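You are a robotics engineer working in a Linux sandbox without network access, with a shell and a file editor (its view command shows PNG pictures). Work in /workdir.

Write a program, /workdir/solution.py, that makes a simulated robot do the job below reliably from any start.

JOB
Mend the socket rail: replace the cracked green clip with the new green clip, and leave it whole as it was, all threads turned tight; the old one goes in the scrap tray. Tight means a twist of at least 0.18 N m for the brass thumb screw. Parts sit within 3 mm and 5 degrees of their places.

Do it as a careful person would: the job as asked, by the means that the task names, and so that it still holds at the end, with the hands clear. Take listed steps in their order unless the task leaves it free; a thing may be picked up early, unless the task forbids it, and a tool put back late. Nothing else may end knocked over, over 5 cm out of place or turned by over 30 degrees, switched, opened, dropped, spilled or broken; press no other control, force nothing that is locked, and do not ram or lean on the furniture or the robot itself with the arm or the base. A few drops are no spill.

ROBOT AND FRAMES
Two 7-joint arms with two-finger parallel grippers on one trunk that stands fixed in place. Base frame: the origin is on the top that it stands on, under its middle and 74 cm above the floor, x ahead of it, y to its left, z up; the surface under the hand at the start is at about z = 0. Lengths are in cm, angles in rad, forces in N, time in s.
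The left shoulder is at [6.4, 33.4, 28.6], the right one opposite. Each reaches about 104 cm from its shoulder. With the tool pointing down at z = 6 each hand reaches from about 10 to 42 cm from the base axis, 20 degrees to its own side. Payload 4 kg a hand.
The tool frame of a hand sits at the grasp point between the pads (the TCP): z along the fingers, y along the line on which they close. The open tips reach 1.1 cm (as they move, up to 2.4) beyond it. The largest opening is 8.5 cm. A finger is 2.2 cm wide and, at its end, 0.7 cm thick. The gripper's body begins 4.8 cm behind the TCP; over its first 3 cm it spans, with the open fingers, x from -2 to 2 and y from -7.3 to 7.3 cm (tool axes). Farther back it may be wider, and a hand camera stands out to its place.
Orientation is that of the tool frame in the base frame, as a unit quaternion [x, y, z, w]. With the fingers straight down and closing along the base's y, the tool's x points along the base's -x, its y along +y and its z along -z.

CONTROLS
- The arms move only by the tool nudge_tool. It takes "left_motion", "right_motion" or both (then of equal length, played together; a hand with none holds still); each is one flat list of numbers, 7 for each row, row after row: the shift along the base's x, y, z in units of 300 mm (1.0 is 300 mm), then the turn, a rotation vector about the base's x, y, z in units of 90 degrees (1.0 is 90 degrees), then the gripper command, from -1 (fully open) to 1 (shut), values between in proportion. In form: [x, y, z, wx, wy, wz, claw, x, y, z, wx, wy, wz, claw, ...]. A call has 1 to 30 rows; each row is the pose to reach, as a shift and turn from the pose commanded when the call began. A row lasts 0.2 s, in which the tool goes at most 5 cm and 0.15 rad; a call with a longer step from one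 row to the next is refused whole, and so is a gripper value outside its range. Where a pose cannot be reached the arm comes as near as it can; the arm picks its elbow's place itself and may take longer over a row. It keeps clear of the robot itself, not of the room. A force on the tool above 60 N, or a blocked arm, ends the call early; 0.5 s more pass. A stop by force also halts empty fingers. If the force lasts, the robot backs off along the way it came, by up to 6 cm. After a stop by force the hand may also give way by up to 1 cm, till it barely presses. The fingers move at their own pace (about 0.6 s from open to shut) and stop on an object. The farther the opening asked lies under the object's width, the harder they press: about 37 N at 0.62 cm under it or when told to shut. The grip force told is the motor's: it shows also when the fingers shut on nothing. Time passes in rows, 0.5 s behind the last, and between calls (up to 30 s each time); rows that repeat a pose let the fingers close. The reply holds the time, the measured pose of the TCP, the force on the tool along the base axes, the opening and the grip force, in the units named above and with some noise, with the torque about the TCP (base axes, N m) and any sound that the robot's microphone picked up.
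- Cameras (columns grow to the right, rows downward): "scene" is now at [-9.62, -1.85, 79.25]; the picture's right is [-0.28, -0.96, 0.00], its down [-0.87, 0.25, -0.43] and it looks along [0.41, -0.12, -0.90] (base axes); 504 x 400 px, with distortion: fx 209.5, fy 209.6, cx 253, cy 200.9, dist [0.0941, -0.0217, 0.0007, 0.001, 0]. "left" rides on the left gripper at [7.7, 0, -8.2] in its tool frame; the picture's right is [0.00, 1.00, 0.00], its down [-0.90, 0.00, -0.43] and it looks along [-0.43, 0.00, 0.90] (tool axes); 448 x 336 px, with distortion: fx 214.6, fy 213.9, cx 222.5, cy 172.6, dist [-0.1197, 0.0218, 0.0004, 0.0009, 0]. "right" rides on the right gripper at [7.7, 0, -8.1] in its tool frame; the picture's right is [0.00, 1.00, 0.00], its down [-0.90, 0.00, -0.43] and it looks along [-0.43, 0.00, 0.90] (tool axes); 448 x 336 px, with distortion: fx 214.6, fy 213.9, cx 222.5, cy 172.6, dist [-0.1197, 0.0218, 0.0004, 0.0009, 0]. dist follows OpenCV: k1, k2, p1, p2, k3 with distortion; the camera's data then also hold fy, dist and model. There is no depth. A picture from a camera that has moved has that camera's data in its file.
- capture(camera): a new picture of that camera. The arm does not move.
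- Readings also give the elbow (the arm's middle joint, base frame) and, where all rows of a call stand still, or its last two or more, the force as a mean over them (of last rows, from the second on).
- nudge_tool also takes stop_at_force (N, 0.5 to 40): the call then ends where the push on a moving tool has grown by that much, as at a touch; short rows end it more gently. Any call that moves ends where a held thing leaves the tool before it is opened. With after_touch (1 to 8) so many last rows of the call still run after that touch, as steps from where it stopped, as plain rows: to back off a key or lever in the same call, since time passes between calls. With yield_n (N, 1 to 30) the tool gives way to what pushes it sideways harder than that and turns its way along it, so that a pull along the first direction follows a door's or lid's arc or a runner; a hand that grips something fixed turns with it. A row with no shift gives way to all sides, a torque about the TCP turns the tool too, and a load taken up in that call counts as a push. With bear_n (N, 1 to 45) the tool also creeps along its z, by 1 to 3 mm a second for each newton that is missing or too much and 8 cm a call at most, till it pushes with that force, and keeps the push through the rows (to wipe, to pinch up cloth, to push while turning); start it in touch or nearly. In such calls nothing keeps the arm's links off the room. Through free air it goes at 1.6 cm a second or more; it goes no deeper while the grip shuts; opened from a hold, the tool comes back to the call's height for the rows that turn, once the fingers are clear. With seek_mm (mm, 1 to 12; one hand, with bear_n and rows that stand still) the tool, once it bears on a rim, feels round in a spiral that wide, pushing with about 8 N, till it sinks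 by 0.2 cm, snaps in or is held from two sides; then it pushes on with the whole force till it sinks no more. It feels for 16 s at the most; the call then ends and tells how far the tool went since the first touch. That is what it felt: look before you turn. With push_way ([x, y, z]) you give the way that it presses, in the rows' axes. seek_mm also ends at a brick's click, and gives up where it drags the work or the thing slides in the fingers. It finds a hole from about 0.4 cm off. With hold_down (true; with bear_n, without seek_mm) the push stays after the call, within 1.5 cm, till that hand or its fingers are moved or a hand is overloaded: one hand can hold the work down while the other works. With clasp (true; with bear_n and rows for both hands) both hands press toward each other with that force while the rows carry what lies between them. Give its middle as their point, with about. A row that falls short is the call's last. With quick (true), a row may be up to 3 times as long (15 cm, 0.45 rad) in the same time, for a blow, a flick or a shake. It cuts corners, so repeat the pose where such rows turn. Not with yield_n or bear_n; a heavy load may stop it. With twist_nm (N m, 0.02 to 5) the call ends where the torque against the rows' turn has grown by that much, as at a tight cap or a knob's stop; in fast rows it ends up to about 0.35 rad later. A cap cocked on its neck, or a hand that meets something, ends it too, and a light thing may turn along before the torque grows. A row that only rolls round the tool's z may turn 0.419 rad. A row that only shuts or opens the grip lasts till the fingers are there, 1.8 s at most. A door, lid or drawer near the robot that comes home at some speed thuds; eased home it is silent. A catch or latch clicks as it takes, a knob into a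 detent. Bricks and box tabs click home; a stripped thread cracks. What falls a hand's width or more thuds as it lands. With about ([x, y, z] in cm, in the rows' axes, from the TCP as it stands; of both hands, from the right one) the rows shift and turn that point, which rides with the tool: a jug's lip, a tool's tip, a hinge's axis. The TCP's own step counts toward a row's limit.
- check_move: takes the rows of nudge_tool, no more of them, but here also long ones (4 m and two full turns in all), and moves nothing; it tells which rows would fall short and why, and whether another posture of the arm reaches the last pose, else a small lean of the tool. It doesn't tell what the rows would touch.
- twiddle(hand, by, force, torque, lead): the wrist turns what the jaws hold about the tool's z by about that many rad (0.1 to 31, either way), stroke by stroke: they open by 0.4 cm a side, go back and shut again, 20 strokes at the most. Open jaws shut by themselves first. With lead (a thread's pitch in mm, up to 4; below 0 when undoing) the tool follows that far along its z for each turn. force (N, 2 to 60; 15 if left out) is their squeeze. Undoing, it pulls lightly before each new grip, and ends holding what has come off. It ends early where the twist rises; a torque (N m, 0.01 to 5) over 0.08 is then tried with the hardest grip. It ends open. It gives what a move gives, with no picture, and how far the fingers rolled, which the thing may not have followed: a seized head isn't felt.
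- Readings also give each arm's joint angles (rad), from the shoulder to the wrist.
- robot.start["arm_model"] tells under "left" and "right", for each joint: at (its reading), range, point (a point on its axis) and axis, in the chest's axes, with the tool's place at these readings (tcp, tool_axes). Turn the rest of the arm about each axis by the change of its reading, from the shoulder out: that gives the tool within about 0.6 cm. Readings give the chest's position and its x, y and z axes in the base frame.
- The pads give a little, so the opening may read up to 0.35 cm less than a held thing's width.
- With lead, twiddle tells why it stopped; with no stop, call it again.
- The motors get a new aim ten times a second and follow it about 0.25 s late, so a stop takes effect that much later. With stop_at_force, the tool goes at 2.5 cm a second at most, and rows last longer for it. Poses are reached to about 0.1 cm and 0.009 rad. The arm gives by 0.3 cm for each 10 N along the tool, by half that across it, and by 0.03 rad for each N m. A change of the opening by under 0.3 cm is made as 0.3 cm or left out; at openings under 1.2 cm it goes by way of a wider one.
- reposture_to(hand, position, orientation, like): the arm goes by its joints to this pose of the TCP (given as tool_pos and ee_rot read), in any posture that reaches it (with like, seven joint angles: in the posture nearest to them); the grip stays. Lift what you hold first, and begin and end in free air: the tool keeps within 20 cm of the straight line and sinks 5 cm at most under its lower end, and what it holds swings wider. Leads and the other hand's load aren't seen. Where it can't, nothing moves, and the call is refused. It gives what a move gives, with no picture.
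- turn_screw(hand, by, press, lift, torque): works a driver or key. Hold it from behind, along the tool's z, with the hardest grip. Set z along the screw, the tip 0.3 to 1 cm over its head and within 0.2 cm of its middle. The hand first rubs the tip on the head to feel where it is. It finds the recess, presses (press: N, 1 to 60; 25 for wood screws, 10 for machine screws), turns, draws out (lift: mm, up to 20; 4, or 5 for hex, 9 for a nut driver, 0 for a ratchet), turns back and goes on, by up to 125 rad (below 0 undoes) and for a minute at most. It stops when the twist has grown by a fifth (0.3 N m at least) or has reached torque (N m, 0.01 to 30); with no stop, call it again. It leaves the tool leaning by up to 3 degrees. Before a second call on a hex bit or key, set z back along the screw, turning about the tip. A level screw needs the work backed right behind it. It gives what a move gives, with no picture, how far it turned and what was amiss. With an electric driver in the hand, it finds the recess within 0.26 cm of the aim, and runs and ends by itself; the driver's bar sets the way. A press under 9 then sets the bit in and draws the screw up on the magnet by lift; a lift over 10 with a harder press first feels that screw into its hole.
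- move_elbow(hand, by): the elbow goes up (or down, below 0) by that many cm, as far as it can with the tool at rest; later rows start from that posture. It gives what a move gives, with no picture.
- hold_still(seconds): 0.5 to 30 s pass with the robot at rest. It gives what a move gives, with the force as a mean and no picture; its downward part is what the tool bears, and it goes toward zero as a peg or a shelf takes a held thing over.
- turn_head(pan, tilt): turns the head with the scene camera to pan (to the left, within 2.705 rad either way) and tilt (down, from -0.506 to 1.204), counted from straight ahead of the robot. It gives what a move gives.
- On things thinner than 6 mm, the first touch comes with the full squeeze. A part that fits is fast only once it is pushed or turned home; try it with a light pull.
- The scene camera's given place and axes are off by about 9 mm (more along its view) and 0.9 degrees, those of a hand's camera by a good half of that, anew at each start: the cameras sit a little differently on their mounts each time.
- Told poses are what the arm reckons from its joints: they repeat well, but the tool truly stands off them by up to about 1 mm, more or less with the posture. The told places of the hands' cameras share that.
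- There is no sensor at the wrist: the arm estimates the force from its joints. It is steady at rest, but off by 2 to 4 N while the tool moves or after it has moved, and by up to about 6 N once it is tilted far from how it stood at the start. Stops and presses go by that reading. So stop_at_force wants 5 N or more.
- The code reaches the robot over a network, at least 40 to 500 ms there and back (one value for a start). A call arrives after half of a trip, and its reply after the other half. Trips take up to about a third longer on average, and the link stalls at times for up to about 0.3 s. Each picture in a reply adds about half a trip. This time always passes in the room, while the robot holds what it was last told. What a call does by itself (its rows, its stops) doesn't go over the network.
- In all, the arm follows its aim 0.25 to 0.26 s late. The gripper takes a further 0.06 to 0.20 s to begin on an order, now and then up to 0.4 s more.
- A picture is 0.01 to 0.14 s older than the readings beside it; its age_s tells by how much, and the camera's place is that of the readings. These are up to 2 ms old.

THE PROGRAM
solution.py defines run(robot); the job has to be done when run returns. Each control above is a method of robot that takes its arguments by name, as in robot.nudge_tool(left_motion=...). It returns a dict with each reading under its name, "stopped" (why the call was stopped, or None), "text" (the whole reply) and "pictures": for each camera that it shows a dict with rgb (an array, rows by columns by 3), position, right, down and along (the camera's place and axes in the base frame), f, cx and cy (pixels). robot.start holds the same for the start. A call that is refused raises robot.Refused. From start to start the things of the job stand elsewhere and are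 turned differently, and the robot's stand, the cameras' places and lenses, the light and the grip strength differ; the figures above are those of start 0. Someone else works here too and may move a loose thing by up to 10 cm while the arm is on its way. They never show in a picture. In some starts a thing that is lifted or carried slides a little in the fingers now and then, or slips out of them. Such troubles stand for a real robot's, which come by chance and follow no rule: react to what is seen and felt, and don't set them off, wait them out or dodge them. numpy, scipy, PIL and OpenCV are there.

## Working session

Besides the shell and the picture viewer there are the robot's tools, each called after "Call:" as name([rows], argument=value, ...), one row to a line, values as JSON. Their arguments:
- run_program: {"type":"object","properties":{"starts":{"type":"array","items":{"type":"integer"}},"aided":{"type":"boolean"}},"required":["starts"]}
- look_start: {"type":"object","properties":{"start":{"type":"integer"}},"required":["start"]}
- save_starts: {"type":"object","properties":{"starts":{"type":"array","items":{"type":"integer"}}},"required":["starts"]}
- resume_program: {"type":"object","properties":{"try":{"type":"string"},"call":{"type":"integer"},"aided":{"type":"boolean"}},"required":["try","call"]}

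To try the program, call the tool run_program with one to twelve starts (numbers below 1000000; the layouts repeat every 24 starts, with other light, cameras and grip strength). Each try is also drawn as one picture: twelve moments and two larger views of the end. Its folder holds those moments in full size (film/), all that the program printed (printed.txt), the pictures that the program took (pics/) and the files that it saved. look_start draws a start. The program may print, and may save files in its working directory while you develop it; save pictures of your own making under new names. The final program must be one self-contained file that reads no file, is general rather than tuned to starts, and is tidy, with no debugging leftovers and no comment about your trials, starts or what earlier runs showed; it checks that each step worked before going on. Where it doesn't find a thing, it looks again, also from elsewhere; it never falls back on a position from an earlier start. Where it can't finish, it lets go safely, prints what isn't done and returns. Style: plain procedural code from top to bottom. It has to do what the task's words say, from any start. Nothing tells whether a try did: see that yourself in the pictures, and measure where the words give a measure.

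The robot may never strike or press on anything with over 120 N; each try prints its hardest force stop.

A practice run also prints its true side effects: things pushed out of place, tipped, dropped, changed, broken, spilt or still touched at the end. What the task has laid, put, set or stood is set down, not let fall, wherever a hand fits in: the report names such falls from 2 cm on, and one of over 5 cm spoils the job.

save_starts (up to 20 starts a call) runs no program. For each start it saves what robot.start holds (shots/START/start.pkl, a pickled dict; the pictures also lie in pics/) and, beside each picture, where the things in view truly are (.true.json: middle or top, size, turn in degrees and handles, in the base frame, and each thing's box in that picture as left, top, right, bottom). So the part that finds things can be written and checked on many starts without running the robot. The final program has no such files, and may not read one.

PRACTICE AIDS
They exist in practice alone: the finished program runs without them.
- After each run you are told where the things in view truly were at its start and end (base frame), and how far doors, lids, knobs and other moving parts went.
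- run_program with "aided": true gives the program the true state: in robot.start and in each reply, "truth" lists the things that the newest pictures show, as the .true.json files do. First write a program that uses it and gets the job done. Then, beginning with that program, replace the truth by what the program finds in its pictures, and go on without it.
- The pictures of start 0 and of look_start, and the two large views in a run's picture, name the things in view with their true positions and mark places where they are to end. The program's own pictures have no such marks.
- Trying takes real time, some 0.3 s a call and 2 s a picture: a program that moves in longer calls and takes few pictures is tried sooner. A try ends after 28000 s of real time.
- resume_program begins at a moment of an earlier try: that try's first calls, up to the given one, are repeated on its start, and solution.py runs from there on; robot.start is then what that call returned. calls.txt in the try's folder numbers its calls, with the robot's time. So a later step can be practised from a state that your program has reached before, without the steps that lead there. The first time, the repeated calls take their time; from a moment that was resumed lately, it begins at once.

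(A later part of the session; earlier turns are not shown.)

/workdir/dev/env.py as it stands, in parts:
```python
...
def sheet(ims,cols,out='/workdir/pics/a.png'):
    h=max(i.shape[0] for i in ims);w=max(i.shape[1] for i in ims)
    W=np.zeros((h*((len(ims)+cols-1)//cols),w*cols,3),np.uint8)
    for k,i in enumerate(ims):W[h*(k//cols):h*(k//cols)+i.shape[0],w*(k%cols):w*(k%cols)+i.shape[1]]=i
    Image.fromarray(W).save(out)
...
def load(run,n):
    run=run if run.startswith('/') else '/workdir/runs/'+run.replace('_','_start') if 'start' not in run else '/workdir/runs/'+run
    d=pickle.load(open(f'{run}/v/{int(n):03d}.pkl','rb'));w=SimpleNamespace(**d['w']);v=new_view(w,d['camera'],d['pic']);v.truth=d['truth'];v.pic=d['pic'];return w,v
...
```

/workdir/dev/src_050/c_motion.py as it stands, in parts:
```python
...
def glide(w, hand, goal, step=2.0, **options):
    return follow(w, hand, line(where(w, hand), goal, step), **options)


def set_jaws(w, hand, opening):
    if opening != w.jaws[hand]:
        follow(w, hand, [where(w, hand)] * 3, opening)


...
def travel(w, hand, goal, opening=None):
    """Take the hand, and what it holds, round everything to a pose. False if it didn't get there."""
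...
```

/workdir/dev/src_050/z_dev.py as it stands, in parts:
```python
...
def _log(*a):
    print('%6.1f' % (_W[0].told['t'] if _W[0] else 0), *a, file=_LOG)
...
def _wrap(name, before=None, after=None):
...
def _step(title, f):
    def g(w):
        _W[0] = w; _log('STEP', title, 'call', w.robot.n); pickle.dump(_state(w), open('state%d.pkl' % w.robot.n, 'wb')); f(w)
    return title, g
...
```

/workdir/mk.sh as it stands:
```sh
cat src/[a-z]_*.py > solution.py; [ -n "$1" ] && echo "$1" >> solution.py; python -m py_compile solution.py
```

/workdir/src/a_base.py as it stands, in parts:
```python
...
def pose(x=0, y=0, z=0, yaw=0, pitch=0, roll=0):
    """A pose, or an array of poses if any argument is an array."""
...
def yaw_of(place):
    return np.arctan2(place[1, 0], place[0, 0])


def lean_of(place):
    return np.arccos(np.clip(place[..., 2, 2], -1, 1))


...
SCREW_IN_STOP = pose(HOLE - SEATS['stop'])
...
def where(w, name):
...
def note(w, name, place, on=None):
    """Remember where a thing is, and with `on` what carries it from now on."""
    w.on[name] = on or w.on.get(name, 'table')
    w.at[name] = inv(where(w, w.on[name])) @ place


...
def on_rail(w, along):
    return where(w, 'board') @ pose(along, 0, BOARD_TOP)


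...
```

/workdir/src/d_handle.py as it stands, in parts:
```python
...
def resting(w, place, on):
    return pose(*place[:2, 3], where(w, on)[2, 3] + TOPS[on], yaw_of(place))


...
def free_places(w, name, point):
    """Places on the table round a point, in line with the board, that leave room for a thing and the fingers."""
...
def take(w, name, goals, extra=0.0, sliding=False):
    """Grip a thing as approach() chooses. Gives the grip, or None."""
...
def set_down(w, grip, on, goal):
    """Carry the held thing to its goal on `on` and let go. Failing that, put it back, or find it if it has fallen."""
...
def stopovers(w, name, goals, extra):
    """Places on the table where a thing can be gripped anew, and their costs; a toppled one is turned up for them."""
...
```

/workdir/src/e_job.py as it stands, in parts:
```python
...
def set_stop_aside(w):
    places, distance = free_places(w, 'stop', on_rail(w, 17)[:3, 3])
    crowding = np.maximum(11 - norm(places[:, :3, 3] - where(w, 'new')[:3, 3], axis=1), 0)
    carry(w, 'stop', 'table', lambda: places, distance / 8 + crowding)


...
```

Call:
run_program(starts=[554], aided=true)

```text
start 554: the program ran to its end; ended at 293 s after 80 calls; force stops 0; side effects: none; picture: runs/051_start554/film.png
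truly, at the start (base frame, cm): socket rail board middle [32.1, -28.4, 1.9], turned -43.0 degrees; red clip middle [20.3, -17.5, 3.6], turned -43.0 degrees; red-banded socket middle [20.3, -17.5, 5.6], turned -43.0 degrees; white clip middle [23.1, -20.0, 3.6], turned -43.0 degrees; white-banded socket middle [23.1, -20.0, 5.6], turned -43.0 degrees; yellow clip middle [25.9, -22.6, 3.6], turned -43.0 degrees; yellow-banded socket middle [25.9, -22.6, 5.6], turned -43.0 degrees; green clip middle [6.7, -13.7, 1.4], turned -65.0 degrees; green-banded socket middle [28.7, -25.2, 5.6], turned -43.0 degrees; orange clip middle [31.5, -27.8, 3.6], turned -43.0 degrees; orange-banded socket middle [31.5, -27.8, 5.6], turned -43.0 degrees; blue clip middle [34.3, -30.4, 3.6], turned -43.0 degrees; blue-banded socket middle [34.3, -30.4, 5.6], turned -43.0 degrees; end stop middle [37.5, -33.4, 3.0], turned -43.0 degrees; brass thumb screw middle [38.3, -34.2, 3.8], turned -43.0 degrees; cracked green clip middle [28.7, -25.2, 3.6], turned -43.0 degrees
truly, at the end (base frame, cm): socket rail board middle [32.1, -28.4, 1.9], turned -43.0 degrees; red clip middle [20.3, -17.5, 3.6], turned -43.0 degrees; red-banded socket middle [20.3, -17.5, 5.6], turned -43.0 degrees; white clip middle [23.1, -20.1, 3.6], turned -43.0 degrees; white-banded socket middle [23.1, -20.1, 5.6], turned -43.0 degrees; yellow clip middle [25.9, -22.6, 3.6], turned -43.0 degrees; yellow-banded socket middle [25.9, -22.6, 5.6], turned -43.0 degrees; green clip middle [6.7, -13.7, 1.4], turned -65.0 degrees; green-banded socket middle [28.7, -25.2, 5.6], turned -43.0 degrees; orange clip middle [31.5, -27.8, 3.6], turned -43.0 degrees; orange-banded socket middle [31.5, -27.8, 5.6], turned -43.0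 degrees; blue-banded socket middle [34.3, -30.4, 5.6], turned -43.0 degrees; end stop middle [39.9, -46.9, 0.8], turned -42.0 degrees; brass thumb screw middle [40.7, -47.6, 2.2], turned 106.0 degrees; cracked green clip middle [28.7, -25.2, 3.6], turned -43.0 degrees; scrap tray top [48.4, -54.8, 0.4], turned -45.0 degrees
The socket rail is mended.
```

```bash
cd /workdir && cat > dev/xscrew.py <<'E'
# practice only: pull the screw out, let it tumble, turn the stop over, then let the recovery deal with it
def _mess(flips,head=False):
    def step(w):
        global recover
        grip=take(w,'screw',lambda:[where(w,'screw')],sliding=True);hand=grip.hand
        glide(w,hand,pose(z=2.6)@where(w,hand),.3)
        places,d=free_places(w,'screw',where(w,'stop')[:3,3])
        for p in places:
            if travel(w,hand,pose(*(p-where(w,'screw'))[:2,3],-1)@where(w,hand)): break
        note(w,'screw',where(w,'screw'),'table');set_jaws(w,hand,8);glide(w,hand,pose(z=8)@where(w,hand))
        if flips or head: recover(w,'screw')
        real=recover
        if head:
            places=free_places(w,'screw',where(w,'stop')[:3,3])[0][:24];places=places@pose(z=4.4,yaw=np.arange(24)*2.4,roll=np.pi)
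            grip=take(w,'screw',lambda:places);recover=lambda w,n:note(w,n,places[grip.goal],'table')
            set_down(w,grip,'table',lambda:places[grip.goal])
        if flips: note(w,'stop',where(w,'stop')@pose(z=1.6,roll=np.pi-.01))
        for _ in range(flips):
            places,costs=stopovers(w,'stop',[on_rail(w,12.6)],0)
            grip=take(w,'stop',lambda:places,costs);recover=lambda w,n:note(w,n,places[grip.goal],'table')
            set_down(w,grip,'table',lambda:places[grip.goal])
        recover=real;_log('MESSED',flips,head)
        note(w,'stop',resting(w,where(w,'stop'),'table')@pose(1,1,0,2),'table');note(w,'screw',where(w,'stop')@SCREW_IN_STOP,'stop')
        recover(w,'stop');set_stop_aside(w)
    return _step('mess %d %d'%(flips,head),step)
_wrap('screw_in_stop',None,lambda r,w,*a:_log('INSTOP',r))
_way=way_round
def way_round(views,place):
    P=_way(views,place);t=_T.get('end stop');_log('WAY v%d lean %.0f yaw %.0f'%(_N[0],np.degrees(lean_of(P)),np.degrees(yaw_of(P))),t and (t['tilt'],t['yaw']));return P
E
bash mk.sh "$(cat dev/xscrew.py)
STEPS[3:]=[_mess(0),_mess(2),_mess(0,True)]"
```

```text
(no output)
```

Call:
run_program(starts=[2,5,9], aided=true)

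```text
start 2: the program ran to its end; ended at 1276 s after 634 calls; force stops 0; side effects: none; picture: runs/052_start2/film.png
truly, at the start (base frame, cm): socket rail board middle [32.1, -28.4, 1.9], turned -43.0 degrees; red clip middle [20.3, -17.5, 3.6], turned -43.0 degrees; red-banded socket middle [20.3, -17.5, 5.6], turned -43.0 degrees; white clip middle [23.1, -20.0, 3.6], turned -43.0 degrees; white-banded socket middle [23.1, -20.0, 5.6], turned -43.0 degrees; yellow clip middle [25.9, -22.6, 3.6], turned -43.0 degrees; yellow-banded socket middle [25.9, -22.6, 5.6], turned -43.0 degrees; green clip middle [6.7, -13.7, 1.4], turned -65.0 degrees; green-banded socket middle [28.7, -25.2, 5.6], turned -43.0 degrees; orange clip middle [31.5, -27.8, 3.6], turned -43.0 degrees; orange-banded socket middle [31.5, -27.8, 5.6], turned -43.0 degrees; blue clip middle [34.3, -30.4, 3.6], turned -43.0 degrees; blue-banded socket middle [34.3, -30.4, 5.6], turned -43.0 degrees; end stop middle [37.5, -33.4, 3.0], turned -43.0 degrees; brass thumb screw middle [38.3, -34.2, 3.8], turned -43.0 degrees; cracked green clip middle [28.7, -25.2, 3.6], turned -43.0 degrees
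truly, at the end (base frame, cm): socket rail board middle [32.0, -28.3, 1.9], turned -43.0 degrees; red clip middle [20.2, -17.4, 3.6], turned -43.0 degrees; red-banded socket middle [20.2, -17.4, 5.6], turned -43.0 degrees; white clip middle [23.0, -20.0, 3.6], turned -43.0 degrees; white-banded socket middle [23.0, -20.0, 5.6], turned -43.0 degrees; yellow clip middle [25.8, -22.6, 3.6], turned -43.0 degrees; yellow-banded socket middle [25.8, -22.6, 5.6], turned -43.0 degrees; green clip middle [6.7, -13.7, 1.4], turned -65.0 degrees; green-banded socket middle [28.6, -25.2, 5.6], turned -43.0 degrees; orange clip middle [31.4, -27.8, 3.6], turned -43.0 degrees; orange-banded socket middle [31.4, -27.8, 5.6], turned -43.0 degrees; blue clip middle [34.2, -30.3, 3.6], turned -43.0 degrees; blue-banded socket middle [34.2, -30.3, 5.6], turned -43.0 degrees; end stop middle [39.4, -46.8, 0.8], turned -43.0 degrees; brass thumb screw middle [35.1, -51.2, 2.2], turned 95.0 degrees; cracked green clip middle [28.6, -25.2, 3.6], turned -43.0 degrees
Traceback (most recent call last):
  File "solution.py", line 1539, in run
    _run(_Spy(robot))
    ~~~~^^^^^^^^^^^^^
  File "solution.py", line 1440, in run
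    step(w)
    ~~~~^^^
  File "solution.py", line 1524, in g
    _W[0] = w; _log('STEP', title, 'call', w.robot.n); pickle.dump(_state(w), open('state%d.pkl' % w.robot.n, 'wb')); f(w)
                                                                                                                      ~^^^
  File "solution.py", line 1556, in step
    set_down(w,grip,'table',lambda:places[grip.goal])
    ~~~~~~~~^^^^^^^^^^^^^^^^^^^^^^^^^^^^^^^^^^^^^^^^^
  File "solution.py", line 1079, in set_down
    hand, name, origin = grip.hand, grip.name, where(w, grip.name)
                         ^^^^^^^^^
AttributeError: 'NoneType' object has no attribute 'hand'

start 5: the program ran to its end; ended at 1721 s after 841 calls; force stops 0; side effects: none; picture: runs/052_start5/film.png
truly, at the start (base frame, cm): socket rail board middle [26.4, 25.2, 1.9], turned -102.0 degrees; red clip middle [29.7, 41.0, 3.6], turned -102.0 degrees; red-banded socket middle [29.7, 41.0, 5.6], turned -102.0 degrees; white clip middle [28.9, 37.3, 3.6], turned -102.0 degrees; white-banded socket middle [28.9, 37.3, 5.6], turned -102.0 degrees; yellow clip middle [28.1, 33.5, 3.6], turned -102.0 degrees; yellow-banded socket middle [28.1, 33.5, 5.6], turned -102.0 degrees; green clip middle [4.7, 51.5, 1.4], turned -81.0 degrees; green-banded socket middle [27.4, 29.8, 5.6], turned -102.0 degrees; orange clip middle [26.6, 26.1, 3.6], turned -102.0 degrees; orange-banded socket middle [26.6, 26.1, 5.6], turned -102.0 degrees; blue clip middle [25.8, 22.3, 3.6], turned -102.0 degrees; blue-banded socket middle [25.8, 22.3, 5.6], turned -102.0 degrees; end stop middle [24.9, 18.0, 3.0], turned -102.0 degrees; brass thumb screw middle [24.7, 16.9, 3.8], turned -102.0 degrees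; cracked green clip middle [27.4, 29.8, 3.6], turned -102.0 degrees
truly, at the end (base frame, cm): socket rail board middle [26.3, 25.3, 1.9], turned -102.0 degrees; red clip middle [29.7, 41.0, 3.6], turned -102.0 degrees; red-banded socket middle [29.7, 41.0, 5.6], turned -102.0 degrees; white clip middle [28.9, 37.3, 3.6], turned -102.0 degrees; white-banded socket middle [28.9, 37.3, 5.6], turned -102.0 degrees; yellow clip middle [28.1, 33.6, 3.6], turned -102.0 degrees; yellow-banded socket middle [28.1, 33.6, 5.6], turned -102.0 degrees; green clip middle [4.7, 51.5, 1.4], turned -81.0 degrees; green-banded socket middle [27.2, 29.9, 5.6], turned -102.0 degrees; orange clip middle [26.4, 26.1, 3.6], turned -102.0 degrees; orange-banded socket middle [26.4, 26.2, 5.6], turned -102.0 degrees; blue clip middle [25.6, 22.4, 3.6], turned -102.0 degrees; blue-banded socket middle [25.6, 22.4, 5.6], turned -102.0 degrees; end stop middle [31.2, 6.0, 0.8], turned -102.0 degrees; brass thumb screw middle [32.8, 14.7, 2.2], turned 60.0 degrees; cracked green clip middle [27.2, 29.9, 3.6], turned -102.0 degrees
Traceback (most recent call last):
  File "solution.py", line 1539, in run
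    _run(_Spy(robot))
    ~~~~^^^^^^^^^^^^^
  File "solution.py", line 1440, in run
    step(w)
    ~~~~^^^
  File "solution.py", line 1524, in g
    _W[0] = w; _log('STEP', title, 'call', w.robot.n); pickle.dump(_state(w), open('state%d.pkl' % w.robot.n, 'wb')); f(w)
                                                                                                                      ~^^^
  File "solution.py", line 1556, in step
    set_down(w,grip,'table',lambda:places[grip.goal])
    ~~~~~~~~^^^^^^^^^^^^^^^^^^^^^^^^^^^^^^^^^^^^^^^^^
  File "solution.py", line 1079, in set_down
    hand, name, origin = grip.hand, grip.name, where(w, grip.name)
                         ^^^^^^^^^
AttributeError: 'NoneType' object has no attribute 'hand'

start 9: the program ran to its end; ended at 397 s after 127 calls; force stops 0; side effects: none; picture: runs/052_start9/film.png
truly, at the start (base frame, cm): socket rail board middle [43.7, 34.0, 1.9], turned -129.0 degrees; red clip middle [53.9, 46.5, 3.6], turned -129.0 degrees; red-banded socket middle [53.9, 46.5, 5.6], turned -129.0 degrees; white clip middle [51.5, 43.5, 3.6], turned -129.0 degrees; white-banded socket middle [51.5, 43.5, 5.6], turned -129.0 degrees; yellow clip middle [49.1, 40.6, 3.6], turned -129.0 degrees; yellow-banded socket middle [49.1, 40.6, 5.6], turned -129.0 degrees; green clip middle [35.7, 48.2, 1.4], turned -137.0 degrees; green-banded socket middle [46.7, 37.6, 5.6], turned -129.0 degrees; orange clip middle [44.3, 34.7, 3.6], turned -129.0 degrees; orange-banded socket middle [44.3, 34.7, 5.6], turned -129.0 degrees; blue clip middle [41.8, 31.7, 3.6], turned -129.0 degrees; blue-banded socket middle [41.8, 31.7, 5.6], turned -129.0 degrees; end stop middle [39.0, 28.3, 3.0], turned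 -129.0 degrees; brass thumb screw middle [38.3, 27.4, 3.8], turned -129.0 degrees; cracked green clip middle [46.7, 37.6, 3.6], turned -129.0 degrees
truly, at the end (base frame, cm): socket rail board middle [43.7, 34.0, 1.9], turned -129.0 degrees; red clip middle [53.9, 46.4, 3.6], turned -129.0 degrees; red-banded socket middle [53.9, 46.4, 5.6], turned -129.0 degrees; white clip middle [51.5, 43.5, 3.6], turned -129.0 degrees; white-banded socket middle [51.5, 43.5, 5.6], turned -129.0 degrees; yellow clip middle [49.1, 40.6, 3.6], turned -129.0 degrees; yellow-banded socket middle [49.1, 40.6, 5.6], turned -129.0 degrees; green clip middle [35.7, 48.2, 1.4], turned -137.0 degrees; green-banded socket middle [46.7, 37.6, 5.6], turned -129.0 degrees; orange clip middle [44.2, 34.7, 3.6], turned -129.0 degrees; orange-banded socket middle [44.2, 34.7, 5.6], turned -129.0 degrees; blue clip middle [41.8, 31.7, 3.6], turned -129.0 degrees; blue-banded socket middle [41.8, 31.7, 5.6], turned -129.0 degrees; end stop middle [28.3, 26.1, 1.7], turned -42.0 degrees; brass thumb screw middle [19.6, 22.7, 2.2], turned 132.0 degrees; cracked green clip middle [46.7, 37.6, 3.6], turned -129.0 degrees
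Stopped because the end stop has fallen and is nowhere to be seen. Not done: set the end stop aside; mess 0 0; mess 2 0; mess 0 1
```

```bash
cd /workdir; for s in 9 2; do echo == $s; sed -n '/STEP set the end/,$p' runs/052_start$s/log.txt | grep -E 'STEP|LIE|WAY|INSTOP|MESSED|RECOVER|CARRY|approach [a-z]|NOTHELD|STOP |!!|lower' | grep -v 'move_\|settle' | cut -c1-210; done
```

```text
== 9
 270.4 STEP set the end stop aside call 57
 270.4 CARRY stop
 280.0 approach stop ('right', 180, 0)
 287.9 NOTHELD stop 2.81
 287.9 NOTHELD stop 2.81
 287.9 NOTHELD stop 2.81
 287.9 NOTHELD stop 2.81
 287.9 NOTHELD stop 2.81
 291.6 RECOVER stop
 316.2 LIE v20 stop score 0.005 [28.24, 25.89, 1.49] lean 90 yaw 134 TRUE ([28.3, 26.1, 1.7], 90, -42.0)
 342.9 LIE v24 stop score 0.005 [28.25, 25.98, 1.53] lean 90 yaw -45 TRUE ([28.3, 26.1, 1.7], 90, -42.0)
 369.7 LIE v28 stop score 0.005 [28.27, 25.88, 1.5] lean 90 yaw 135 TRUE ([28.3, 26.1, 1.7], 90, -42.0)
 397.0 LIE v32 stop score 0.005 [28.24, 25.94, 1.52] lean 90 yaw -44 TRUE ([28.3, 26.1, 1.7], 90, -42.0)
== 2
 267.4 STEP set the end stop aside call 64
 267.4 CARRY stop
 279.9 approach stop ('right', 0, 0)
 291.2    #78 nudge r set_down/lower [39.49, -46.74, 2.54] f [-0.4, -0.9, 2.3] w 3.4 42.2 sw-3 q7 -0.45  
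 294.5 STEP mess 0 0 call 81
 302.8 approach screw ('right', 0, 0)
 315.0 MESSED 0 False
 315.0 RECOVER stop
 336.2 LIE v24 stop score 0.031 [39.39, -46.63, 0.6] lean 180 yaw 138 TRUE ([39.5, -46.7, 0.8], 0, -43.0)
 336.2 INSTOP False
 336.2 RECOVER screw
 356.6 INSTOP False
 356.6 LIE v28 screw score 0.073 [35.23, -51.19, 2.08] lean 2 yaw 23 TRUE ([35.2, -51.2, 2.2], 0, 107.0)
 356.6 RECOVER stop
 391.0 LIE v32 stop score 0.097 [39.54, -46.7, 0.66] lean 0 yaw -41 TRUE ([39.5, -46.7, 0.8], 0, -43.0)
 391.0 WAY v32 lean 0 yaw -41 (0, -43.0)
 391.0 CARRY stop
 415.7 approach stop ('right', 0, 0)
 425.3    #154 nudge r set_down/lower [34.98, -42.78, 2.54] f [-1.9, -1.5, 1.9] w 3.4 35.3 sw-0 q7 -0.35 STOP stopped in row 9 (right hand): the force on the tool changed by as much as was asked; the commanded 
 428.8 CARRY screw
 437.3 approach screw ('right', 150, 0)
 455.6    #173 nudge r set_down/lower [35.86, -43.47, 4.79] f [-2.6, -0.1, 1.7] w 2.57 41.5 sw-9 q7 1.81  
 468.6 approach stop ('right', 180, 0)
 477.9    #188 nudge r set_down/lower [39.35, -46.87, 2.56] f [-2.2, -1.0, 1.6] w 3.4 42.5 sw-14 q7 2.24  
 481.2 STEP mess 2 0 call 191
 490.8 approach screw ('right', 180, 0)
 503.2 RECOVER screw
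 532.4 INSTOP False
 532.4 LIE v52 screw score 0.088 [32.78, -40.78, 2.13] lean 2 yaw -15 TRUE ([32.8, -40.8, 2.2], 0, -91.0)
 549.0 approach stop ('right', -90, -43)
 565.3    #238 nudge r set_down/lower [37.17, -45.56, 2.77] f [-1.0, 0.6, -0.6] w 5.0 42.6 sw10 q7 -0.15  
 585.6 approach stop ('right', -90, 78)
 606.2    #258 nudge r set_down/lower [55.03, -38.92, 2.37] f [0.7, 1.8, 3.0] w 5.0 35.2 sw-10 q7 2.95  
 609.6 MESSED 2 False
 609.6 RECOVER stop
 645.8 LIE v62 stop score 0.023 [55.94, -37.86, 0.62] lean 1 yaw -43 TRUE ([55.9, -37.9, 0.8], 180, 138.0)
 645.8 INSTOP False
 645.8 RECOVER screw
 678.3 INSTOP False
 678.3 LIE v66 screw score 0.029 [31.54, -40.44, 2.81] lean 70 yaw 47 TRUE ([32.8, -40.8, 2.2], 0, -91.0)
 705.4 INSTOP False
 705.4 LIE v70 screw score 0.090 [32.8, -40.79, 2.11] lean 2 yaw -28 TRUE ([32.8, -40.8, 2.2], 0, -91.0)
 705.4 RECOVER stop
 735.5 LIE v74 stop score 0.090 [55.93, -37.82, 0.61] lean 0 yaw 137 TRUE ([55.9, -37.9, 0.8], 180, 138.0)
 735.5 WAY v74 lean 180 yaw 137 (180, 138.0)
 735.5 CARRY stop
 753.1 approach stop ('right', 180, 16)
 767.7    #340 nudge r bring_over/travel [61.32, -32.35, 5.49] f [-1.8, 2.1, -1.8] w 3.4 42.3 sw52 q7 3.06  !! ['right hand out of reach, approached as far as the arm can: row 3 (row 3: joint 6, 7 at its end (1
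 768.7    #341 nudge r bring_over/travel [61.38, -32.31, 5.46] f [-2.5, 0.8, -1.7] w 3.4 42.1 sw52 q7 3.06  !! ['right hand out of reach, approached as far as the arm can: row 2 (row 2: joint 6, 7 at its end (1
 769.8    #342 nudge r bring_over/travel [61.5, -32.32, 5.35] f [-1.8, 0.1, -1.5] w 3.4 42.3 sw52 q7 3.06  !! ['right hand out of reach, approached as far as the arm can: row 2 (row 2: joint 6, 7 at its end (1 
 783.7    #349 nudge r set_down/lower [56.31, -38.11, 2.56] f [-2.0, -2.4, 0.8] w 3.4 42.3 sw19 q7 -0.18  
 795.3 RECOVER stop
 825.1 LIE v83 stop score 0.090 [55.98, -37.73, 0.6] lean 0 yaw 137 TRUE ([56.0, -37.8, 0.8], 180, 137.0)
 825.1 WAY v83 lean 180 yaw 137 (180, 137.0)
 846.4 approach stop ('right', 90, -43)
 862.2    #389 nudge r set_down/lower [40.46, -46.73, 2.81] f [-1.4, -2.6, 1.6] w 5.0 35.2 sw14 q7 0.30  
 865.8 RECOVER stop
 892.1 LIE v90 stop score 0.074 [38.9, -46.72, 1.54] lean 90 yaw 91 TRUE ([38.9, -46.8, 1.7], 90, 93.0)
 892.1 WAY v90 lean 90 yaw 91 (90, 93.0)
 916.9 approach stop ('right', 90, 69)
 929.5    #424 nudge r set_down/lower [37.1, -48.42, 2.49] f [-2.0, -2.8, 3.4] w 5.0 42.0 sw-10 q7 -0.10  
 932.7 RECOVER stop
 956.0    #440 nudge r visit/travel [37.85, -43.84, 12.47] f [-1.4, -3.8, 1.0] w 8.53 0.0 sw-87 q7 3.06  !! ['right hand out of reach, approached as far as the arm can: row 5 (row 5: joint 6, 7 at its end (1 is
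 975.4 LIE v97 stop score 0.093 [37.18, -49.66, 0.59] lean 0 yaw 1 TRUE ([37.2, -49.7, 0.8], 0, -180.0)
 975.4 WAY v97 lean 0 yaw -179 (0, -180.0)
 975.4 CARRY screw
 993.1 approach screw ('right', 120, 0)
1005.5    #469 nudge r set_down/lower [36.1, -49.7, 4.86] f [-2.9, -1.5, 0.8] w 2.65 35.1 sw-13 q7 2.12  
1022.0 approach stop ('right', 180, 0)
1030.6    #486 nudge r bring_over/travel [37.98, -48.71, 4.29] f [-3.4, -2.6, 1.2] w 3.4 36.2 sw-117 q7 3.06  !! ['right hand out of reach, approached as far as the arm can: row 1 (row 1: joint 6, 7 at its end 
1031.7    #487 nudge r bring_over/travel [37.97, -48.71, 4.29] f [-3.5, -2.5, 1.3] w 3.4 36.0 sw-117 q7 3.06  !! ['right hand out of reach, approached as far as the arm can: row 2 (row 2: joint 6, 7 at its end 
1032.7    #488 nudge r bring_over/travel [37.97, -48.71, 4.29] f [-3.3, -2.5, 1.3] w 3.4 36.3 sw-117 q7 3.06  !! ['right hand out of reach, approached as far as the arm can: row 2 (row 2: joint 6, 7 at its end 
1043.5    #494 nudge r set_down/lower [37.31, -49.68, 2.6] f [-0.8, -1.7, 0.4] w 3.4 36.2 sw-24 q7 2.82  
1058.8 RECOVER stop
1099.5 LIE v111 stop score 0.071 [37.23, -49.67, 0.73] lean 1 yaw -180 TRUE ([37.2, -49.7, 0.8], 0, -180.0)
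1099.5 INSTOP True
1121.9 approach stop ('right', 180, 0)
1125.4    #544 nudge r carry/set_down [37.3, -49.67, 4.3] f [-2.1, -1.6, 1.1] w 2.51 0.0 sw-29 q7 2.75 STOP stopped in row 5 (right hand): the held thing left the tool; the commanded pose is now the measured on
1125.4 NOTHELD stop 2.51
1125.4 NOTHELD stop 2.51
1125.4 NOTHELD stop 2.51
1125.4 NOTHELD stop 2.51
1125.4 NOTHELD stop 2.51
1129.1 RECOVER stop
1170.4 LIE v117 stop score 0.060 [36.64, -49.63, 0.74] lean 5 yaw 179 TRUE ([36.8, -49.7, 0.8], 1, -180.0)
1170.4 INSTOP True
1187.0 approach stop ('right', 0, 0)
1204.8    #589 nudge r set_down/lower [39.44, -46.83, 2.53] f [-1.3, -1.3, 1.3] w 3.4 34.1 sw-11 q7 2.35  
1208.0 STEP mess 0 1 call 592
1217.6 approach screw ('right', 0, 0)
1230.9 RECOVER screw
1260.3    #626 nudge r visit/travel [37.24, -46.42, 12.58] f [-2.3, -1.8, 4.1] w 8.53 0.1 sw-87 q7 3.06  !! ['right hand out of reach, approached as far as the arm can: row 3 (row 3: joint 6, 7 at its end (1 is
1275.5 INSTOP False
1275.5 LIE v128 screw score 0.074 [35.05, -51.15, 2.12] lean 2 yaw -126 TRUE ([35.1, -51.2, 2.2], 0, 95.0)
1275.5 approach screw None
```

```bash
cd /workdir && sed -n '/STEP set the end/,/RECOVER/p' runs/052_start9/log.txt | cut -c1-200; python - <<'E'
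exec(open('/workdir/dev/env.py').read())
ims=[]
for n in range(17,21):
    w,v=load('052_9',n);ims.append(v.rgb.astype(np.uint8));print(v.truth.get('brass thumb screw'))
for n in range(71,75):
    w,v=load('052_2',n);ims.append(cv2.resize(v.rgb.astype(np.uint8)[90:202,150:299],(448,336),interpolation=cv2.INTER_CUBIC))
sheet(ims,4)
E
echo == 5; sed -n '/STEP set the end/,$p' runs/052_start5/log.txt | grep -E 'STEP|LIE|WAY|MESSED|approach [a-z]|NOTHELD|STOP |!!' | cut -c1-150
```

```text
 270.4 STEP set the end stop aside call 57
 270.4 CARRY stop
 272.8    #58 nudge r travel/set_jaws [39.4, 26.62, 17.8] f [-0.7, -0.2, 0.5] w 4.73 0.1 sw-3 q7 -0.07  
 275.2    #59 nudge r approach/travel [37.09, 25.95, 10.67] f [0.4, 0.2, 0.8] w 4.73 0.1 sw-3 q7 -0.22  
 275.2   see v14 r board ok [1.0] at [43.72, 34.05, 0.0] y-129.2 ERR [0.02, 0.05] dz 0.00 dyaw -0.2 tilt 0
 275.2   see v14 r stop ok [0.92] at [10.35, 0.04, 2.2] y1.0 ERR [0.0, -0.0] dz -0.00 dyaw 0.8 tilt 0
 276.6    #61 nudge r take/approach [37.26, 26.0, 10.83] f [1.7, 1.6, 0.2] w 4.73 0.2 sw-3 q7 -0.18  
 280.0    #62 nudge r take/approach [37.15, 26.03, 4.62] f [-0.2, 0.0, 0.7] w 4.73 0.0 sw-3 q7 -0.18  
 280.0 approach stop ('right', 180, 0)
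 281.9    #63 nudge r take/set_jaws [37.15, 26.04, 4.65] f [-0.4, -0.1, 0.9] w 3.41 36.3 sw-3 q7 -0.18  
 281.9   inhand v15
 283.7    #65 nudge r carry/set_down [37.2, 26.05, 6.39] f [0.5, -0.1, 0.0] w 3.41 36.2 sw-3 q7 -0.18  
 285.8    #66 nudge r bring_over/travel [27.44, 25.77, 6.55] f [0.3, 0.7, -1.0] w 2.81 17.2 sw-3 q7 -0.34  
 287.9    #67 nudge r bring_over/travel [25.56, 25.72, 4.52] f [-1.3, 2.5, 2.6] w 2.81 17.4 sw-2 q7 -0.37  
 287.9 off [0.32, 0.0]
 287.9   inhand v16
 287.9 NOTHELD stop 2.81
 287.9 NOTHELD stop 2.81
 287.9 NOTHELD stop 2.81
 287.9 NOTHELD stop 2.81
 287.9 NOTHELD stop 2.81
 289.8    #69 nudge r withdraw/set_jaws [25.6, 25.61, 4.28] f [1.3, -1.1, 1.0] w 4.68 0.1 sw-2 q7 -0.37  
 289.8 off [0.267, 0.0]
 291.6    #70 nudge r release/withdraw [25.63, 25.57, 10.29] f [3.0, -0.2, -0.8] w 4.68 0.0 sw-2 q7 -0.37  
 291.6 RECOVER stop
{'name': 'brass thumb screw', 'centre': [19.6, 22.7, 2.2], 'size': [2.6, 2.6, 4.4], 'yaw': 132.0, 'tilt': 180, 'foot_top_z': [0.0, 4.4]}
{'name': 'brass thumb screw', 'centre': [19.6, 22.7, 2.2], 'size': [2.6, 2.6, 4.4], 'yaw': 132.0, 'tilt': 180, 'foot_top_z': [0.0, 4.4]}
{'name': 'brass thumb screw', 'centre': [19.6, 22.7, 2.2], 'size': [2.6, 2.6, 4.4], 'yaw': 132.0, 'tilt': 180, 'foot_top_z': [0.0, 4.4]}
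{'name': 'brass thumb screw', 'centre': [19.6, 22.7, 2.2], 'size': [2.6, 2.6, 4.4], 'yaw': 132.0, 'tilt': 180, 'foot_top_z': [0.0, 4.4]}
== 5
 307.3 STEP set the end stop aside call 68
 319.2 approach stop ('left', 0, 0)
 332.6 STEP mess 0 0 call 84
 340.7 approach screw ('left', 0, 0)
 351.3 MESSED 0 False
 390.7 LIE v25 stop score 0.022 [30.85, 5.6, 0.79] lean 2 yaw 80 TRUE ([30.8, 5.6, 0.8], 0, -102.0)
 390.7 INSTOP False
 427.8 INSTOP False
 427.8 LIE v29 screw score 0.068 [28.8, -2.63, 2.24] lean 7 yaw 158 TRUE ([28.9, -2.9, 2.2], 0, 61.0)
 461.9 INSTOP False
 461.9 LIE v33 screw score 0.077 [28.94, -2.79, 2.29] lean 4 yaw 63 TRUE ([28.9, -2.9, 2.2], 0, 61.0)
 488.5 LIE v37 stop score 0.096 [30.7, 5.61, 0.74] lean 1 yaw -101 TRUE ([30.8, 5.6, 0.8], 0, -102.0)
 488.5 WAY v37 lean 1 yaw -101 (0, -102.0)
 505.3 approach stop ('right', 180, 0)
 526.8 approach screw ('right', -90, 0)
 554.2 approach stop ('right', 180, 0)
 565.0 STEP mess 2 0 call 220
 575.0 approach screw ('right', 180, 0)
 636.7 INSTOP False
 636.7 LIE v59 screw score 0.075 [32.83, 14.63, 2.41] lean 0 yaw 128 TRUE ([32.8, 14.6, 2.2], 0, 132.0)
 656.6 approach stop ('left', 90, 25)
 664.6    #270 move_ l travel/raise_elbow [24.94, -6.5, 5.29] f [-1.4, 0.2, -0.3] w 4.99 32.0 sw21 q7 -1.04  !! ['left hand out of reach, approached a
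 668.6    #272 move_ l travel/raise_elbow [27.06, -6.76, 5.19] f [-3.0, 1.4, 0.9] w 4.99 32.0 sw53 q7 -1.13  !! ['left hand out of reach, approached a
 671.9    #274 move_ l travel/raise_elbow [31.22, -5.84, 3.99] f [-1.3, 2.0, 1.6] w 4.99 31.8 sw70 q7 -0.95  !! ['left hand out of reach, approached a
 698.5 approach stop ('left', -90, 43)
 715.0    #297 move_ l travel/raise_elbow [29.62, -1.73, 3.57] f [-0.6, -0.3, 1.3] w 4.99 39.7 sw47 q7 -1.40  !! ['left hand out of reach, approached 
 718.3    #300 nudge l set_down/lower [29.46, -1.79, 2.25] f [-0.8, 0.7, 3.9] w 4.99 39.3 sw49 q7 -1.20 STOP stopped in row 8 (left hand): the force o
 721.5 MESSED 2 False
 732.3    #309 move_ l travel/raise_elbow [26.9, -4.74, 12.54] f [0.3, -0.8, 2.2] w 8.51 0.0 sw-29 q7 -1.75  !! ['left hand out of reach, approached a
 735.6    #311 move_ l travel/raise_elbow [24.72, -1.97, 12.5] f [0.7, -1.3, 1.9] w 8.51 0.1 sw-33 q7 -1.15  !! ['left hand out of reach, approached a
 740.0    #314 move_ l travel/raise_elbow [26.06, 0.49, 12.61] f [-0.8, 1.4, 1.0] w 8.51 0.1 sw-23 q7 -1.81  !! ['left hand out of reach, approached a
 750.9    #320 move_ l travel/raise_elbow [30.93, 2.79, 12.49] f [-2.2, 1.3, 2.2] w 8.51 0.0 sw-65 q7 -3.06  !! ['left hand out of reach, approached a
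 752.1    #321 nudge l visit/travel [31.32, 2.87, 12.48] f [-0.8, 1.7, 1.1] w 8.51 0.1 sw-89 q7 -3.06  !! ['left hand out of reach, approached as far 
 756.7    #323 move_ l travel/raise_elbow [34.02, 23.24, 13.73] f [-0.7, 1.3, 1.1] w 8.51 0.1 sw-28 q7 -3.04  !! ['left hand out of reach, approached 
 779.3 LIE v69 stop score 0.023 [29.0, -2.89, 0.8] lean 2 yaw -14 TRUE ([29.0, -3.0, 0.8], 180, -17.0)
 779.3 INSTOP False
 825.4    #358 move_ l travel/raise_elbow [32.6, -4.68, 13.63] f [-0.6, 1.1, -0.3] w 8.51 0.1 sw-31 q7 -3.06  !! ['left hand out of reach, approached 
 825.4 INSTOP False
 825.4 LIE v73 screw score 0.041 [32.82, 15.57, 2.8] lean 45 yaw 136 TRUE ([32.8, 14.6, 2.2], 0, 132.0)
 829.7    #360 nudge l visit/travel [32.19, 1.68, 12.85] f [-1.2, -0.2, 1.2] w 8.51 0.1 sw-93 q7 -3.06  !! ['left hand out of reach, approached as far
 833.1    #362 move_ l travel/raise_elbow [32.13, 13.86, 12.52] f [-0.5, 2.4, 0.1] w 8.51 0.1 sw-66 q7 -3.06  !! ['left hand out of reach, approached 
 836.1    #364 move_ l travel/raise_elbow [35.72, 22.07, 12.57] f [-1.7, 1.1, 0.7] w 8.51 0.1 sw-57 q7 -3.05  !! ['left hand out of reach, approached 
 840.5    #367 move_ l travel/raise_elbow [34.42, 43.28, 15.14] f [-1.2, 1.1, 0.5] w 8.51 0.0 sw-29 q7 -3.04  !! ['left hand out of reach, approached 
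 867.3 INSTOP False
 867.3 LIE v77 screw score 0.071 [33.21, 15.14, 4.26] lean 134 yaw -109 TRUE ([32.8, 14.6, 2.2], 0, 132.0)
 905.1    #401 move_ l travel/raise_elbow [34.8, 8.77, 12.92] f [-1.3, 2.1, 1.2] w 8.51 0.1 sw-26 q7 -2.28  !! ['left hand out of reach, approached as
 908.5    #403 move_ l travel/raise_elbow [26.07, -7.78, 12.58] f [0.6, -0.9, 2.1] w 8.51 0.1 sw-31 q7 -2.11  !! ['left hand out of reach, approached 
 908.5 LIE v81 stop score 0.087 [29.04, -2.95, 0.76] lean 2 yaw -17 TRUE ([29.0, -3.0, 0.8], 180, -17.0)
 908.5 WAY v81 lean 178 yaw -17 (180, -17.0)
 920.8    #407 move_ l travel/raise_elbow [27.88, -6.66, 7.45] f [-1.1, 0.6, 1.8] w 6.31 0.0 sw-25 q7 -2.34  !! ['left hand out of reach, approached a
 925.1 approach stop ('left', 90, 33)
 952.6    #427 move_ l travel/raise_elbow [24.3, -5.38, 12.46] f [-0.2, 1.0, 2.2] w 6.36 0.1 sw-31 q7 -1.73  !! ['left hand out of reach, approached a
 957.8    #431 move_ l travel/raise_elbow [26.73, -7.02, 12.51] f [-0.5, -0.3, 2.1] w 8.51 0.1 sw-27 q7 -2.15  !! ['left hand out of reach, approached
 965.5    #436 move_ l travel/raise_elbow [30.37, -2.94, 12.51] f [-0.3, 2.5, 0.6] w 8.51 0.0 sw-30 q7 -3.04  !! ['left hand out of reach, approached 
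 968.8    #438 move_ l travel/raise_elbow [31.17, 0.6, 12.47] f [-2.0, 0.4, 0.8] w 8.51 0.0 sw-89 q7 -3.06  !! ['left hand out of reach, approached as
 969.5    #439 nudge l visit/travel [31.24, 0.7, 12.46] f [-2.7, 0.3, 0.7] w 8.51 0.0 sw-89 q7 -3.06  !! ['left hand out of reach, approached as far a
 970.5    #440 nudge l visit/travel [31.19, 0.84, 12.44] f [-1.5, 0.1, 0.8] w 8.51 0.1 sw-89 q7 -3.06  !! ['left hand out of reach, approached as far 
 975.2    #442 move_ l travel/raise_elbow [31.45, 23.18, 12.43] f [-1.2, 0.1, 0.1] w 8.51 0.1 sw-32 q7 -3.04  !! ['left hand out of reach, approached 
 997.2 LIE v88 stop score 0.089 [29.05, -3.41, 1.65] lean 91 yaw -11 TRUE ([29.1, -3.5, 1.7], 90, -12.0)
 997.2 WAY v88 lean 91 yaw -11 (90, -12.0)
1029.3    #466 move_ l travel/raise_elbow [27.27, 25.49, 13.05] f [0.2, 0.9, 1.8] w 6.31 0.0 sw-23 q7 -2.85  !! ['left hand out of reach, approached a
1033.0    #468 move_ l travel/raise_elbow [30.53, 8.96, 9.66] f [0.3, 0.5, 2.1] w 6.31 0.0 sw-28 q7 -2.64  !! ['left hand out of reach, approached as 
1036.5    #470 move_ l travel/raise_elbow [28.06, -8.83, 6.77] f [-0.3, 0.0, 0.6] w 6.31 0.1 sw-33 q7 -2.43  !! ['left hand out of reach, approached a
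1041.0 approach stop ('left', -90, 43)
1047.2    #477 nudge l bring_over/travel [28.53, -2.06, 4.97] f [0.1, -1.4, 3.6] w 4.99 39.3 sw-42 q7 -2.62  !! ["left hand out of reach, approached a
1049.6    #478 nudge l bring_over/travel [29.25, -2.53, 4.9] f [-0.9, 1.8, 2.7] w 4.99 38.8 sw-34 q7 -3.05  !! ["left hand out of reach, approached as
1050.6    #479 nudge l bring_over/travel [29.26, -2.51, 4.88] f [-0.9, 1.8, 2.6] w 4.99 39.8 sw-34 q7 -3.05  !! ["left hand out of reach, approached a
1053.6    #481 move_ l travel/raise_elbow [28.92, -3.28, 4.6] f [0.8, 0.3, 2.3] w 4.99 39.8 sw-33 q7 -2.68  !! ['left hand out of reach, approached as
1056.4    #483 move_ l travel/raise_elbow [28.83, -4.44, 4.32] f [-0.5, -1.5, 2.5] w 4.99 39.0 sw-33 q7 -2.41  !! ['left hand out of reach, approached
1084.5    #502 move_ l travel/raise_elbow [26.17, -6.77, 12.53] f [-0.1, -0.9, 1.4] w 8.51 0.0 sw-26 q7 -2.10  !! ['left hand out of reach, approached
1087.4    #504 move_ l travel/raise_elbow [24.33, -5.62, 12.5] f [2.0, -0.1, 2.6] w 8.51 0.0 sw-31 q7 -1.76  !! ['left hand out of reach, approached a
1098.9    #511 move_ l travel/raise_elbow [29.53, 1.77, 12.53] f [-1.4, 1.2, 0.2] w 8.51 0.1 sw-66 q7 -3.06  !! ['left hand out of reach, approached a
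1100.1    #512 nudge l visit/travel [30.1, 1.98, 12.53] f [-0.7, 1.6, 1.7] w 8.51 0.1 sw-90 q7 -3.06  !! ['left hand out of reach, approached as far a
1132.4    #529 move_ l travel/raise_elbow [29.67, 2.26, 12.56] f [-2.6, 2.0, 1.1] w 8.51 0.1 sw-36 q7 -3.06  !! ['left hand out of reach, approached a
1134.2    #530 nudge l visit/travel [30.57, 2.47, 12.46] f [-1.3, 0.6, 0.2] w 8.51 0.0 sw-88 q7 -3.06  !! ['left hand out of reach, approached as far 
1138.9    #532 move_ l travel/raise_elbow [32.86, 22.32, 13.62] f [-0.8, 1.4, 1.1] w 8.51 0.0 sw-28 q7 -3.02  !! ['left hand out of reach, approached 
1161.6    #541 move_ l travel/raise_elbow [36.45, 18.59, 14.04] f [-0.5, 3.6, 1.9] w 8.51 0.0 sw-83 q7 -3.06  !! ['left hand out of reach, approached 
1162.7    #542 nudge l visit/travel [36.01, 17.22, 13.86] f [0.6, 3.1, 1.3] w 8.51 0.0 sw-96 q7 -3.06  !! ['left hand out of reach, approached as far 
1166.7    #544 move_ l travel/raise_elbow [37.44, 34.69, 15.85] f [-0.1, 1.6, 1.9] w 8.51 0.1 sw-46 q7 -3.05  !! ['left hand out of reach, approached 
1187.6 LIE v97 stop score 0.085 [29.1, -3.45, 1.66] lean 88 yaw 170 TRUE ([29.0, -3.5, 1.7], 90, -11.0)
1187.6 WAY v97 lean 88 yaw -10 (90, -11.0)
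1217.4    #563 move_ l travel/raise_elbow [27.61, 25.11, 13.22] f [-0.8, 0.7, 1.7] w 6.31 0.0 sw-23 q7 -2.83  !! ['left hand out of reach, approached 
1221.2    #565 move_ l travel/raise_elbow [30.56, 8.72, 9.97] f [-0.7, -0.4, 2.1] w 6.31 0.1 sw-26 q7 -2.67  !! ['left hand out of reach, approached a
1224.7    #567 move_ l travel/raise_elbow [28.31, -8.64, 7.04] f [0.2, -0.2, 3.0] w 6.31 0.0 sw-30 q7 -2.43  !! ['left hand out of reach, approached a
1229.2 approach stop ('left', -90, 43)
1242.8    #578 move_ l travel/raise_elbow [31.66, -5.6, 3.59] f [-1.6, 0.8, 0.3] w 4.99 31.8 sw46 q7 -1.27  !! ['left hand out of reach, approached as
1245.1    #580 nudge l set_down/lower [31.66, -5.64, 2.26] f [1.0, 1.6, 3.0] w 4.99 32.4 sw47 q7 -1.24 STOP stopped in row 8 (left hand): the force on
1255.1    #586 move_ l travel/raise_elbow [25.61, -6.64, 12.46] f [-0.4, 0.6, 2.6] w 6.31 0.1 sw-30 q7 -1.26  !! ['left hand out of reach, approached 
1260.1    #590 move_ l travel/raise_elbow [27.05, -9.48, 12.51] f [0.1, 1.1, 2.9] w 8.51 0.0 sw-29 q7 -1.73  !! ['left hand out of reach, approached a
1263.7    #592 move_ l travel/raise_elbow [28.6, -11.61, 12.51] f [0.6, -0.2, 2.8] w 8.51 0.1 sw-28 q7 -2.14  !! ['left hand out of reach, approached 
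1271.2    #597 move_ l travel/raise_elbow [31.27, -4.4, 12.49] f [-1.5, 1.0, 0.7] w 8.51 0.0 sw-42 q7 -3.04  !! ['left hand out of reach, approached a
1273.1    #598 nudge l visit/travel [32.2, -2.93, 12.5] f [0.5, 1.2, 2.7] w 8.51 0.0 sw-92 q7 -3.06  !! ['left hand out of reach, approached as far as
1274.1    #599 nudge l visit/travel [32.15, -2.84, 12.5] f [0.3, 0.4, 2.6] w 8.51 0.2 sw-92 q7 -3.06  !! ['left hand out of reach, approached as far a
1278.0    #601 move_ l travel/raise_elbow [31.17, 20.6, 12.51] f [-1.2, 0.2, 1.8] w 8.51 0.1 sw-81 q7 -3.06  !! ['left hand out of reach, approached a
1282.5    #603 move_ l travel/raise_elbow [36.09, 43.76, 14.31] f [0.6, 0.5, 1.4] w 8.51 0.1 sw-29 q7 -3.00  !! ['left hand out of reach, approached a
1303.7 LIE v104 stop score 0.094 [31.43, -6.77, 0.79] lean 2 yaw -10 TRUE ([31.3, -6.8, 0.8], 0, -11.0)
1303.7 WAY v104 lean 2 yaw -10 (0, -11.0)
1303.7 approach screw None
1320.2 approach screw ('right', 180, -86)
1331.0    #629 nudge r set_down/lower [31.04, 5.83, 3.77] f [1.0, -1.6, -2.1] w 2.55 31.4 sw5 q7 -0.20 STOP stopped in row 8 (right hand): the force o
1337.1    #630 nudge r set_down/lower [31.36, 6.08, 2.81] f [-0.2, -3.9, 0.0] w 2.53 30.5 sw5 q7 -0.20 STOP stopped in row 3 (right hand): it sank and
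1382.2    #651 move_ l travel/raise_elbow [34.95, 17.59, 12.5] f [-0.3, 1.3, 2.0] w 8.51 0.1 sw-25 q7 -2.15  !! ['left hand out of reach, approached a
1385.7    #653 move_ l travel/raise_elbow [31.33, 3.11, 12.52] f [0.0, -0.4, 2.1] w 8.51 0.1 sw-33 q7 -1.92  !! ['left hand out of reach, approached a
1389.4    #656 move_ l travel/raise_elbow [34.14, 3.1, 12.55] f [0.7, 1.2, 2.6] w 8.51 0.1 sw-25 q7 -2.35  !! ['left hand out of reach, approached as 
1393.2 INSTOP False
1393.2 LIE v111 screw score 0.059 [31.32, 5.66, 1.32] lean 89 yaw 124 TRUE ([31.3, 5.7, 1.3], 90, 124.0)
1393.2 approach screw None
1408.7 approach screw ('left', 180, -86)
1429.0    #679 move_ l travel/raise_elbow [28.87, -9.15, 12.55] f [1.7, 0.2, 2.1] w 3.87 0.1 sw-28 q7 -2.12  !! ['left hand out of reach, approached a
1433.9    #683 move_ l travel/raise_elbow [27.07, -6.52, 12.53] f [0.8, -1.9, 3.7] w 8.47 0.0 sw-30 q7 -1.60  !! ['left hand out of reach, approached 
1436.8    #685 move_ l travel/raise_elbow [25.99, -4.14, 12.51] f [2.4, 0.0, 1.8] w 8.47 0.1 sw-30 q7 -1.23  !! ['left hand out of reach, approached a
1441.4    #688 move_ l travel/raise_elbow [27.19, -1.71, 12.54] f [1.1, 0.7, 2.4] w 8.47 0.0 sw-23 q7 -1.96  !! ['left hand out of reach, approached a
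1449.1    #692 move_ l travel/raise_elbow [28.99, 0.74, 12.52] f [0.4, 1.8, 0.7] w 8.47 0.0 sw-24 q7 -3.01  !! ['left hand out of reach, approached as
1451.8    #693 nudge l visit/travel [29.86, 1.02, 12.48] f [-1.0, 2.4, 3.2] w 8.47 0.1 sw-101 q7 -3.06  !! ['left hand out of reach, approached as far
1452.8    #694 nudge l visit/travel [29.87, 1.14, 12.52] f [-1.2, 1.5, 2.9] w 8.47 0.0 sw-103 q7 -3.06  !! ['left hand out of reach, approached as far
1457.4    #696 move_ l travel/raise_elbow [38.93, 25.5, 14.42] f [0.8, 1.2, 1.6] w 8.47 0.0 sw-42 q7 -3.05  !! ['left hand out of reach, approached as
1483.4 INSTOP False
1483.4 LIE v118 screw score 0.058 [35.28, -2.57, 1.54] lean 90 yaw 168 TRUE ([35.3, -2.7, 1.3], 90, -13.0)
1483.4 approach screw None
1495.5 approach screw ('right', 180, -69)
1504.5    #721 nudge r set_down/lower [32.67, -0.85, 2.62] f [-0.2, -0.6, -0.5] w 2.55 31.8 sw10 q7 -0.76 STOP stopped in row 12 (right hand): the for
1535.5 INSTOP False
1535.5 LIE v125 screw score 0.056 [32.86, -2.04, 1.44] lean 93 yaw 44 TRUE ([32.9, -2.0, 1.3], 90, -12.0)
1555.4    #745 move_ l travel/raise_elbow [37.13, 40.65, 11.91] f [1.3, 2.7, 2.1] w 3.92 0.1 sw-42 q7 -3.06  !! ['left hand out of reach, approached a
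1557.2    #746 nudge l approach/travel [35.7, 26.82, 9.57] f [0.9, 3.6, 3.1] w 3.92 0.1 sw-96 q7 -3.06  !! ['left hand out of reach, approached as far
1558.4    #747 nudge l approach/travel [35.57, 26.56, 9.57] f [0.6, 4.0, 2.5] w 3.92 0.0 sw-96 q7 -3.06  !! ['left hand out of reach, approached as fa
1559.6    #748 nudge l approach/travel [35.61, 25.7, 9.44] f [-1.2, 4.1, 1.7] w 3.92 0.0 sw-94 q7 -3.06  !! ['left hand out of reach, approached as fa
1578.3 approach screw ('left', 0, -42)
1595.4    #767 move_ l travel/raise_elbow [32.71, -5.82, 7.02] f [-0.4, 1.8, 1.0] w 2.55 31.6 sw42 q7 -3.08  !! ['left hand out of reach, approached a
1633.2 INSTOP True
1642.0 approach stop ('left', 0, 0)
1656.2 STEP mess 0 1 call 805
1664.2 approach screw ('left', 0, 0)
1721.1 INSTOP False
1721.1 LIE v144 screw score 0.073 [32.78, 14.69, 2.41] lean 2 yaw 97 TRUE ([32.8, 14.7, 2.2], 0, 60.0)
1721.1 approach screw None
```

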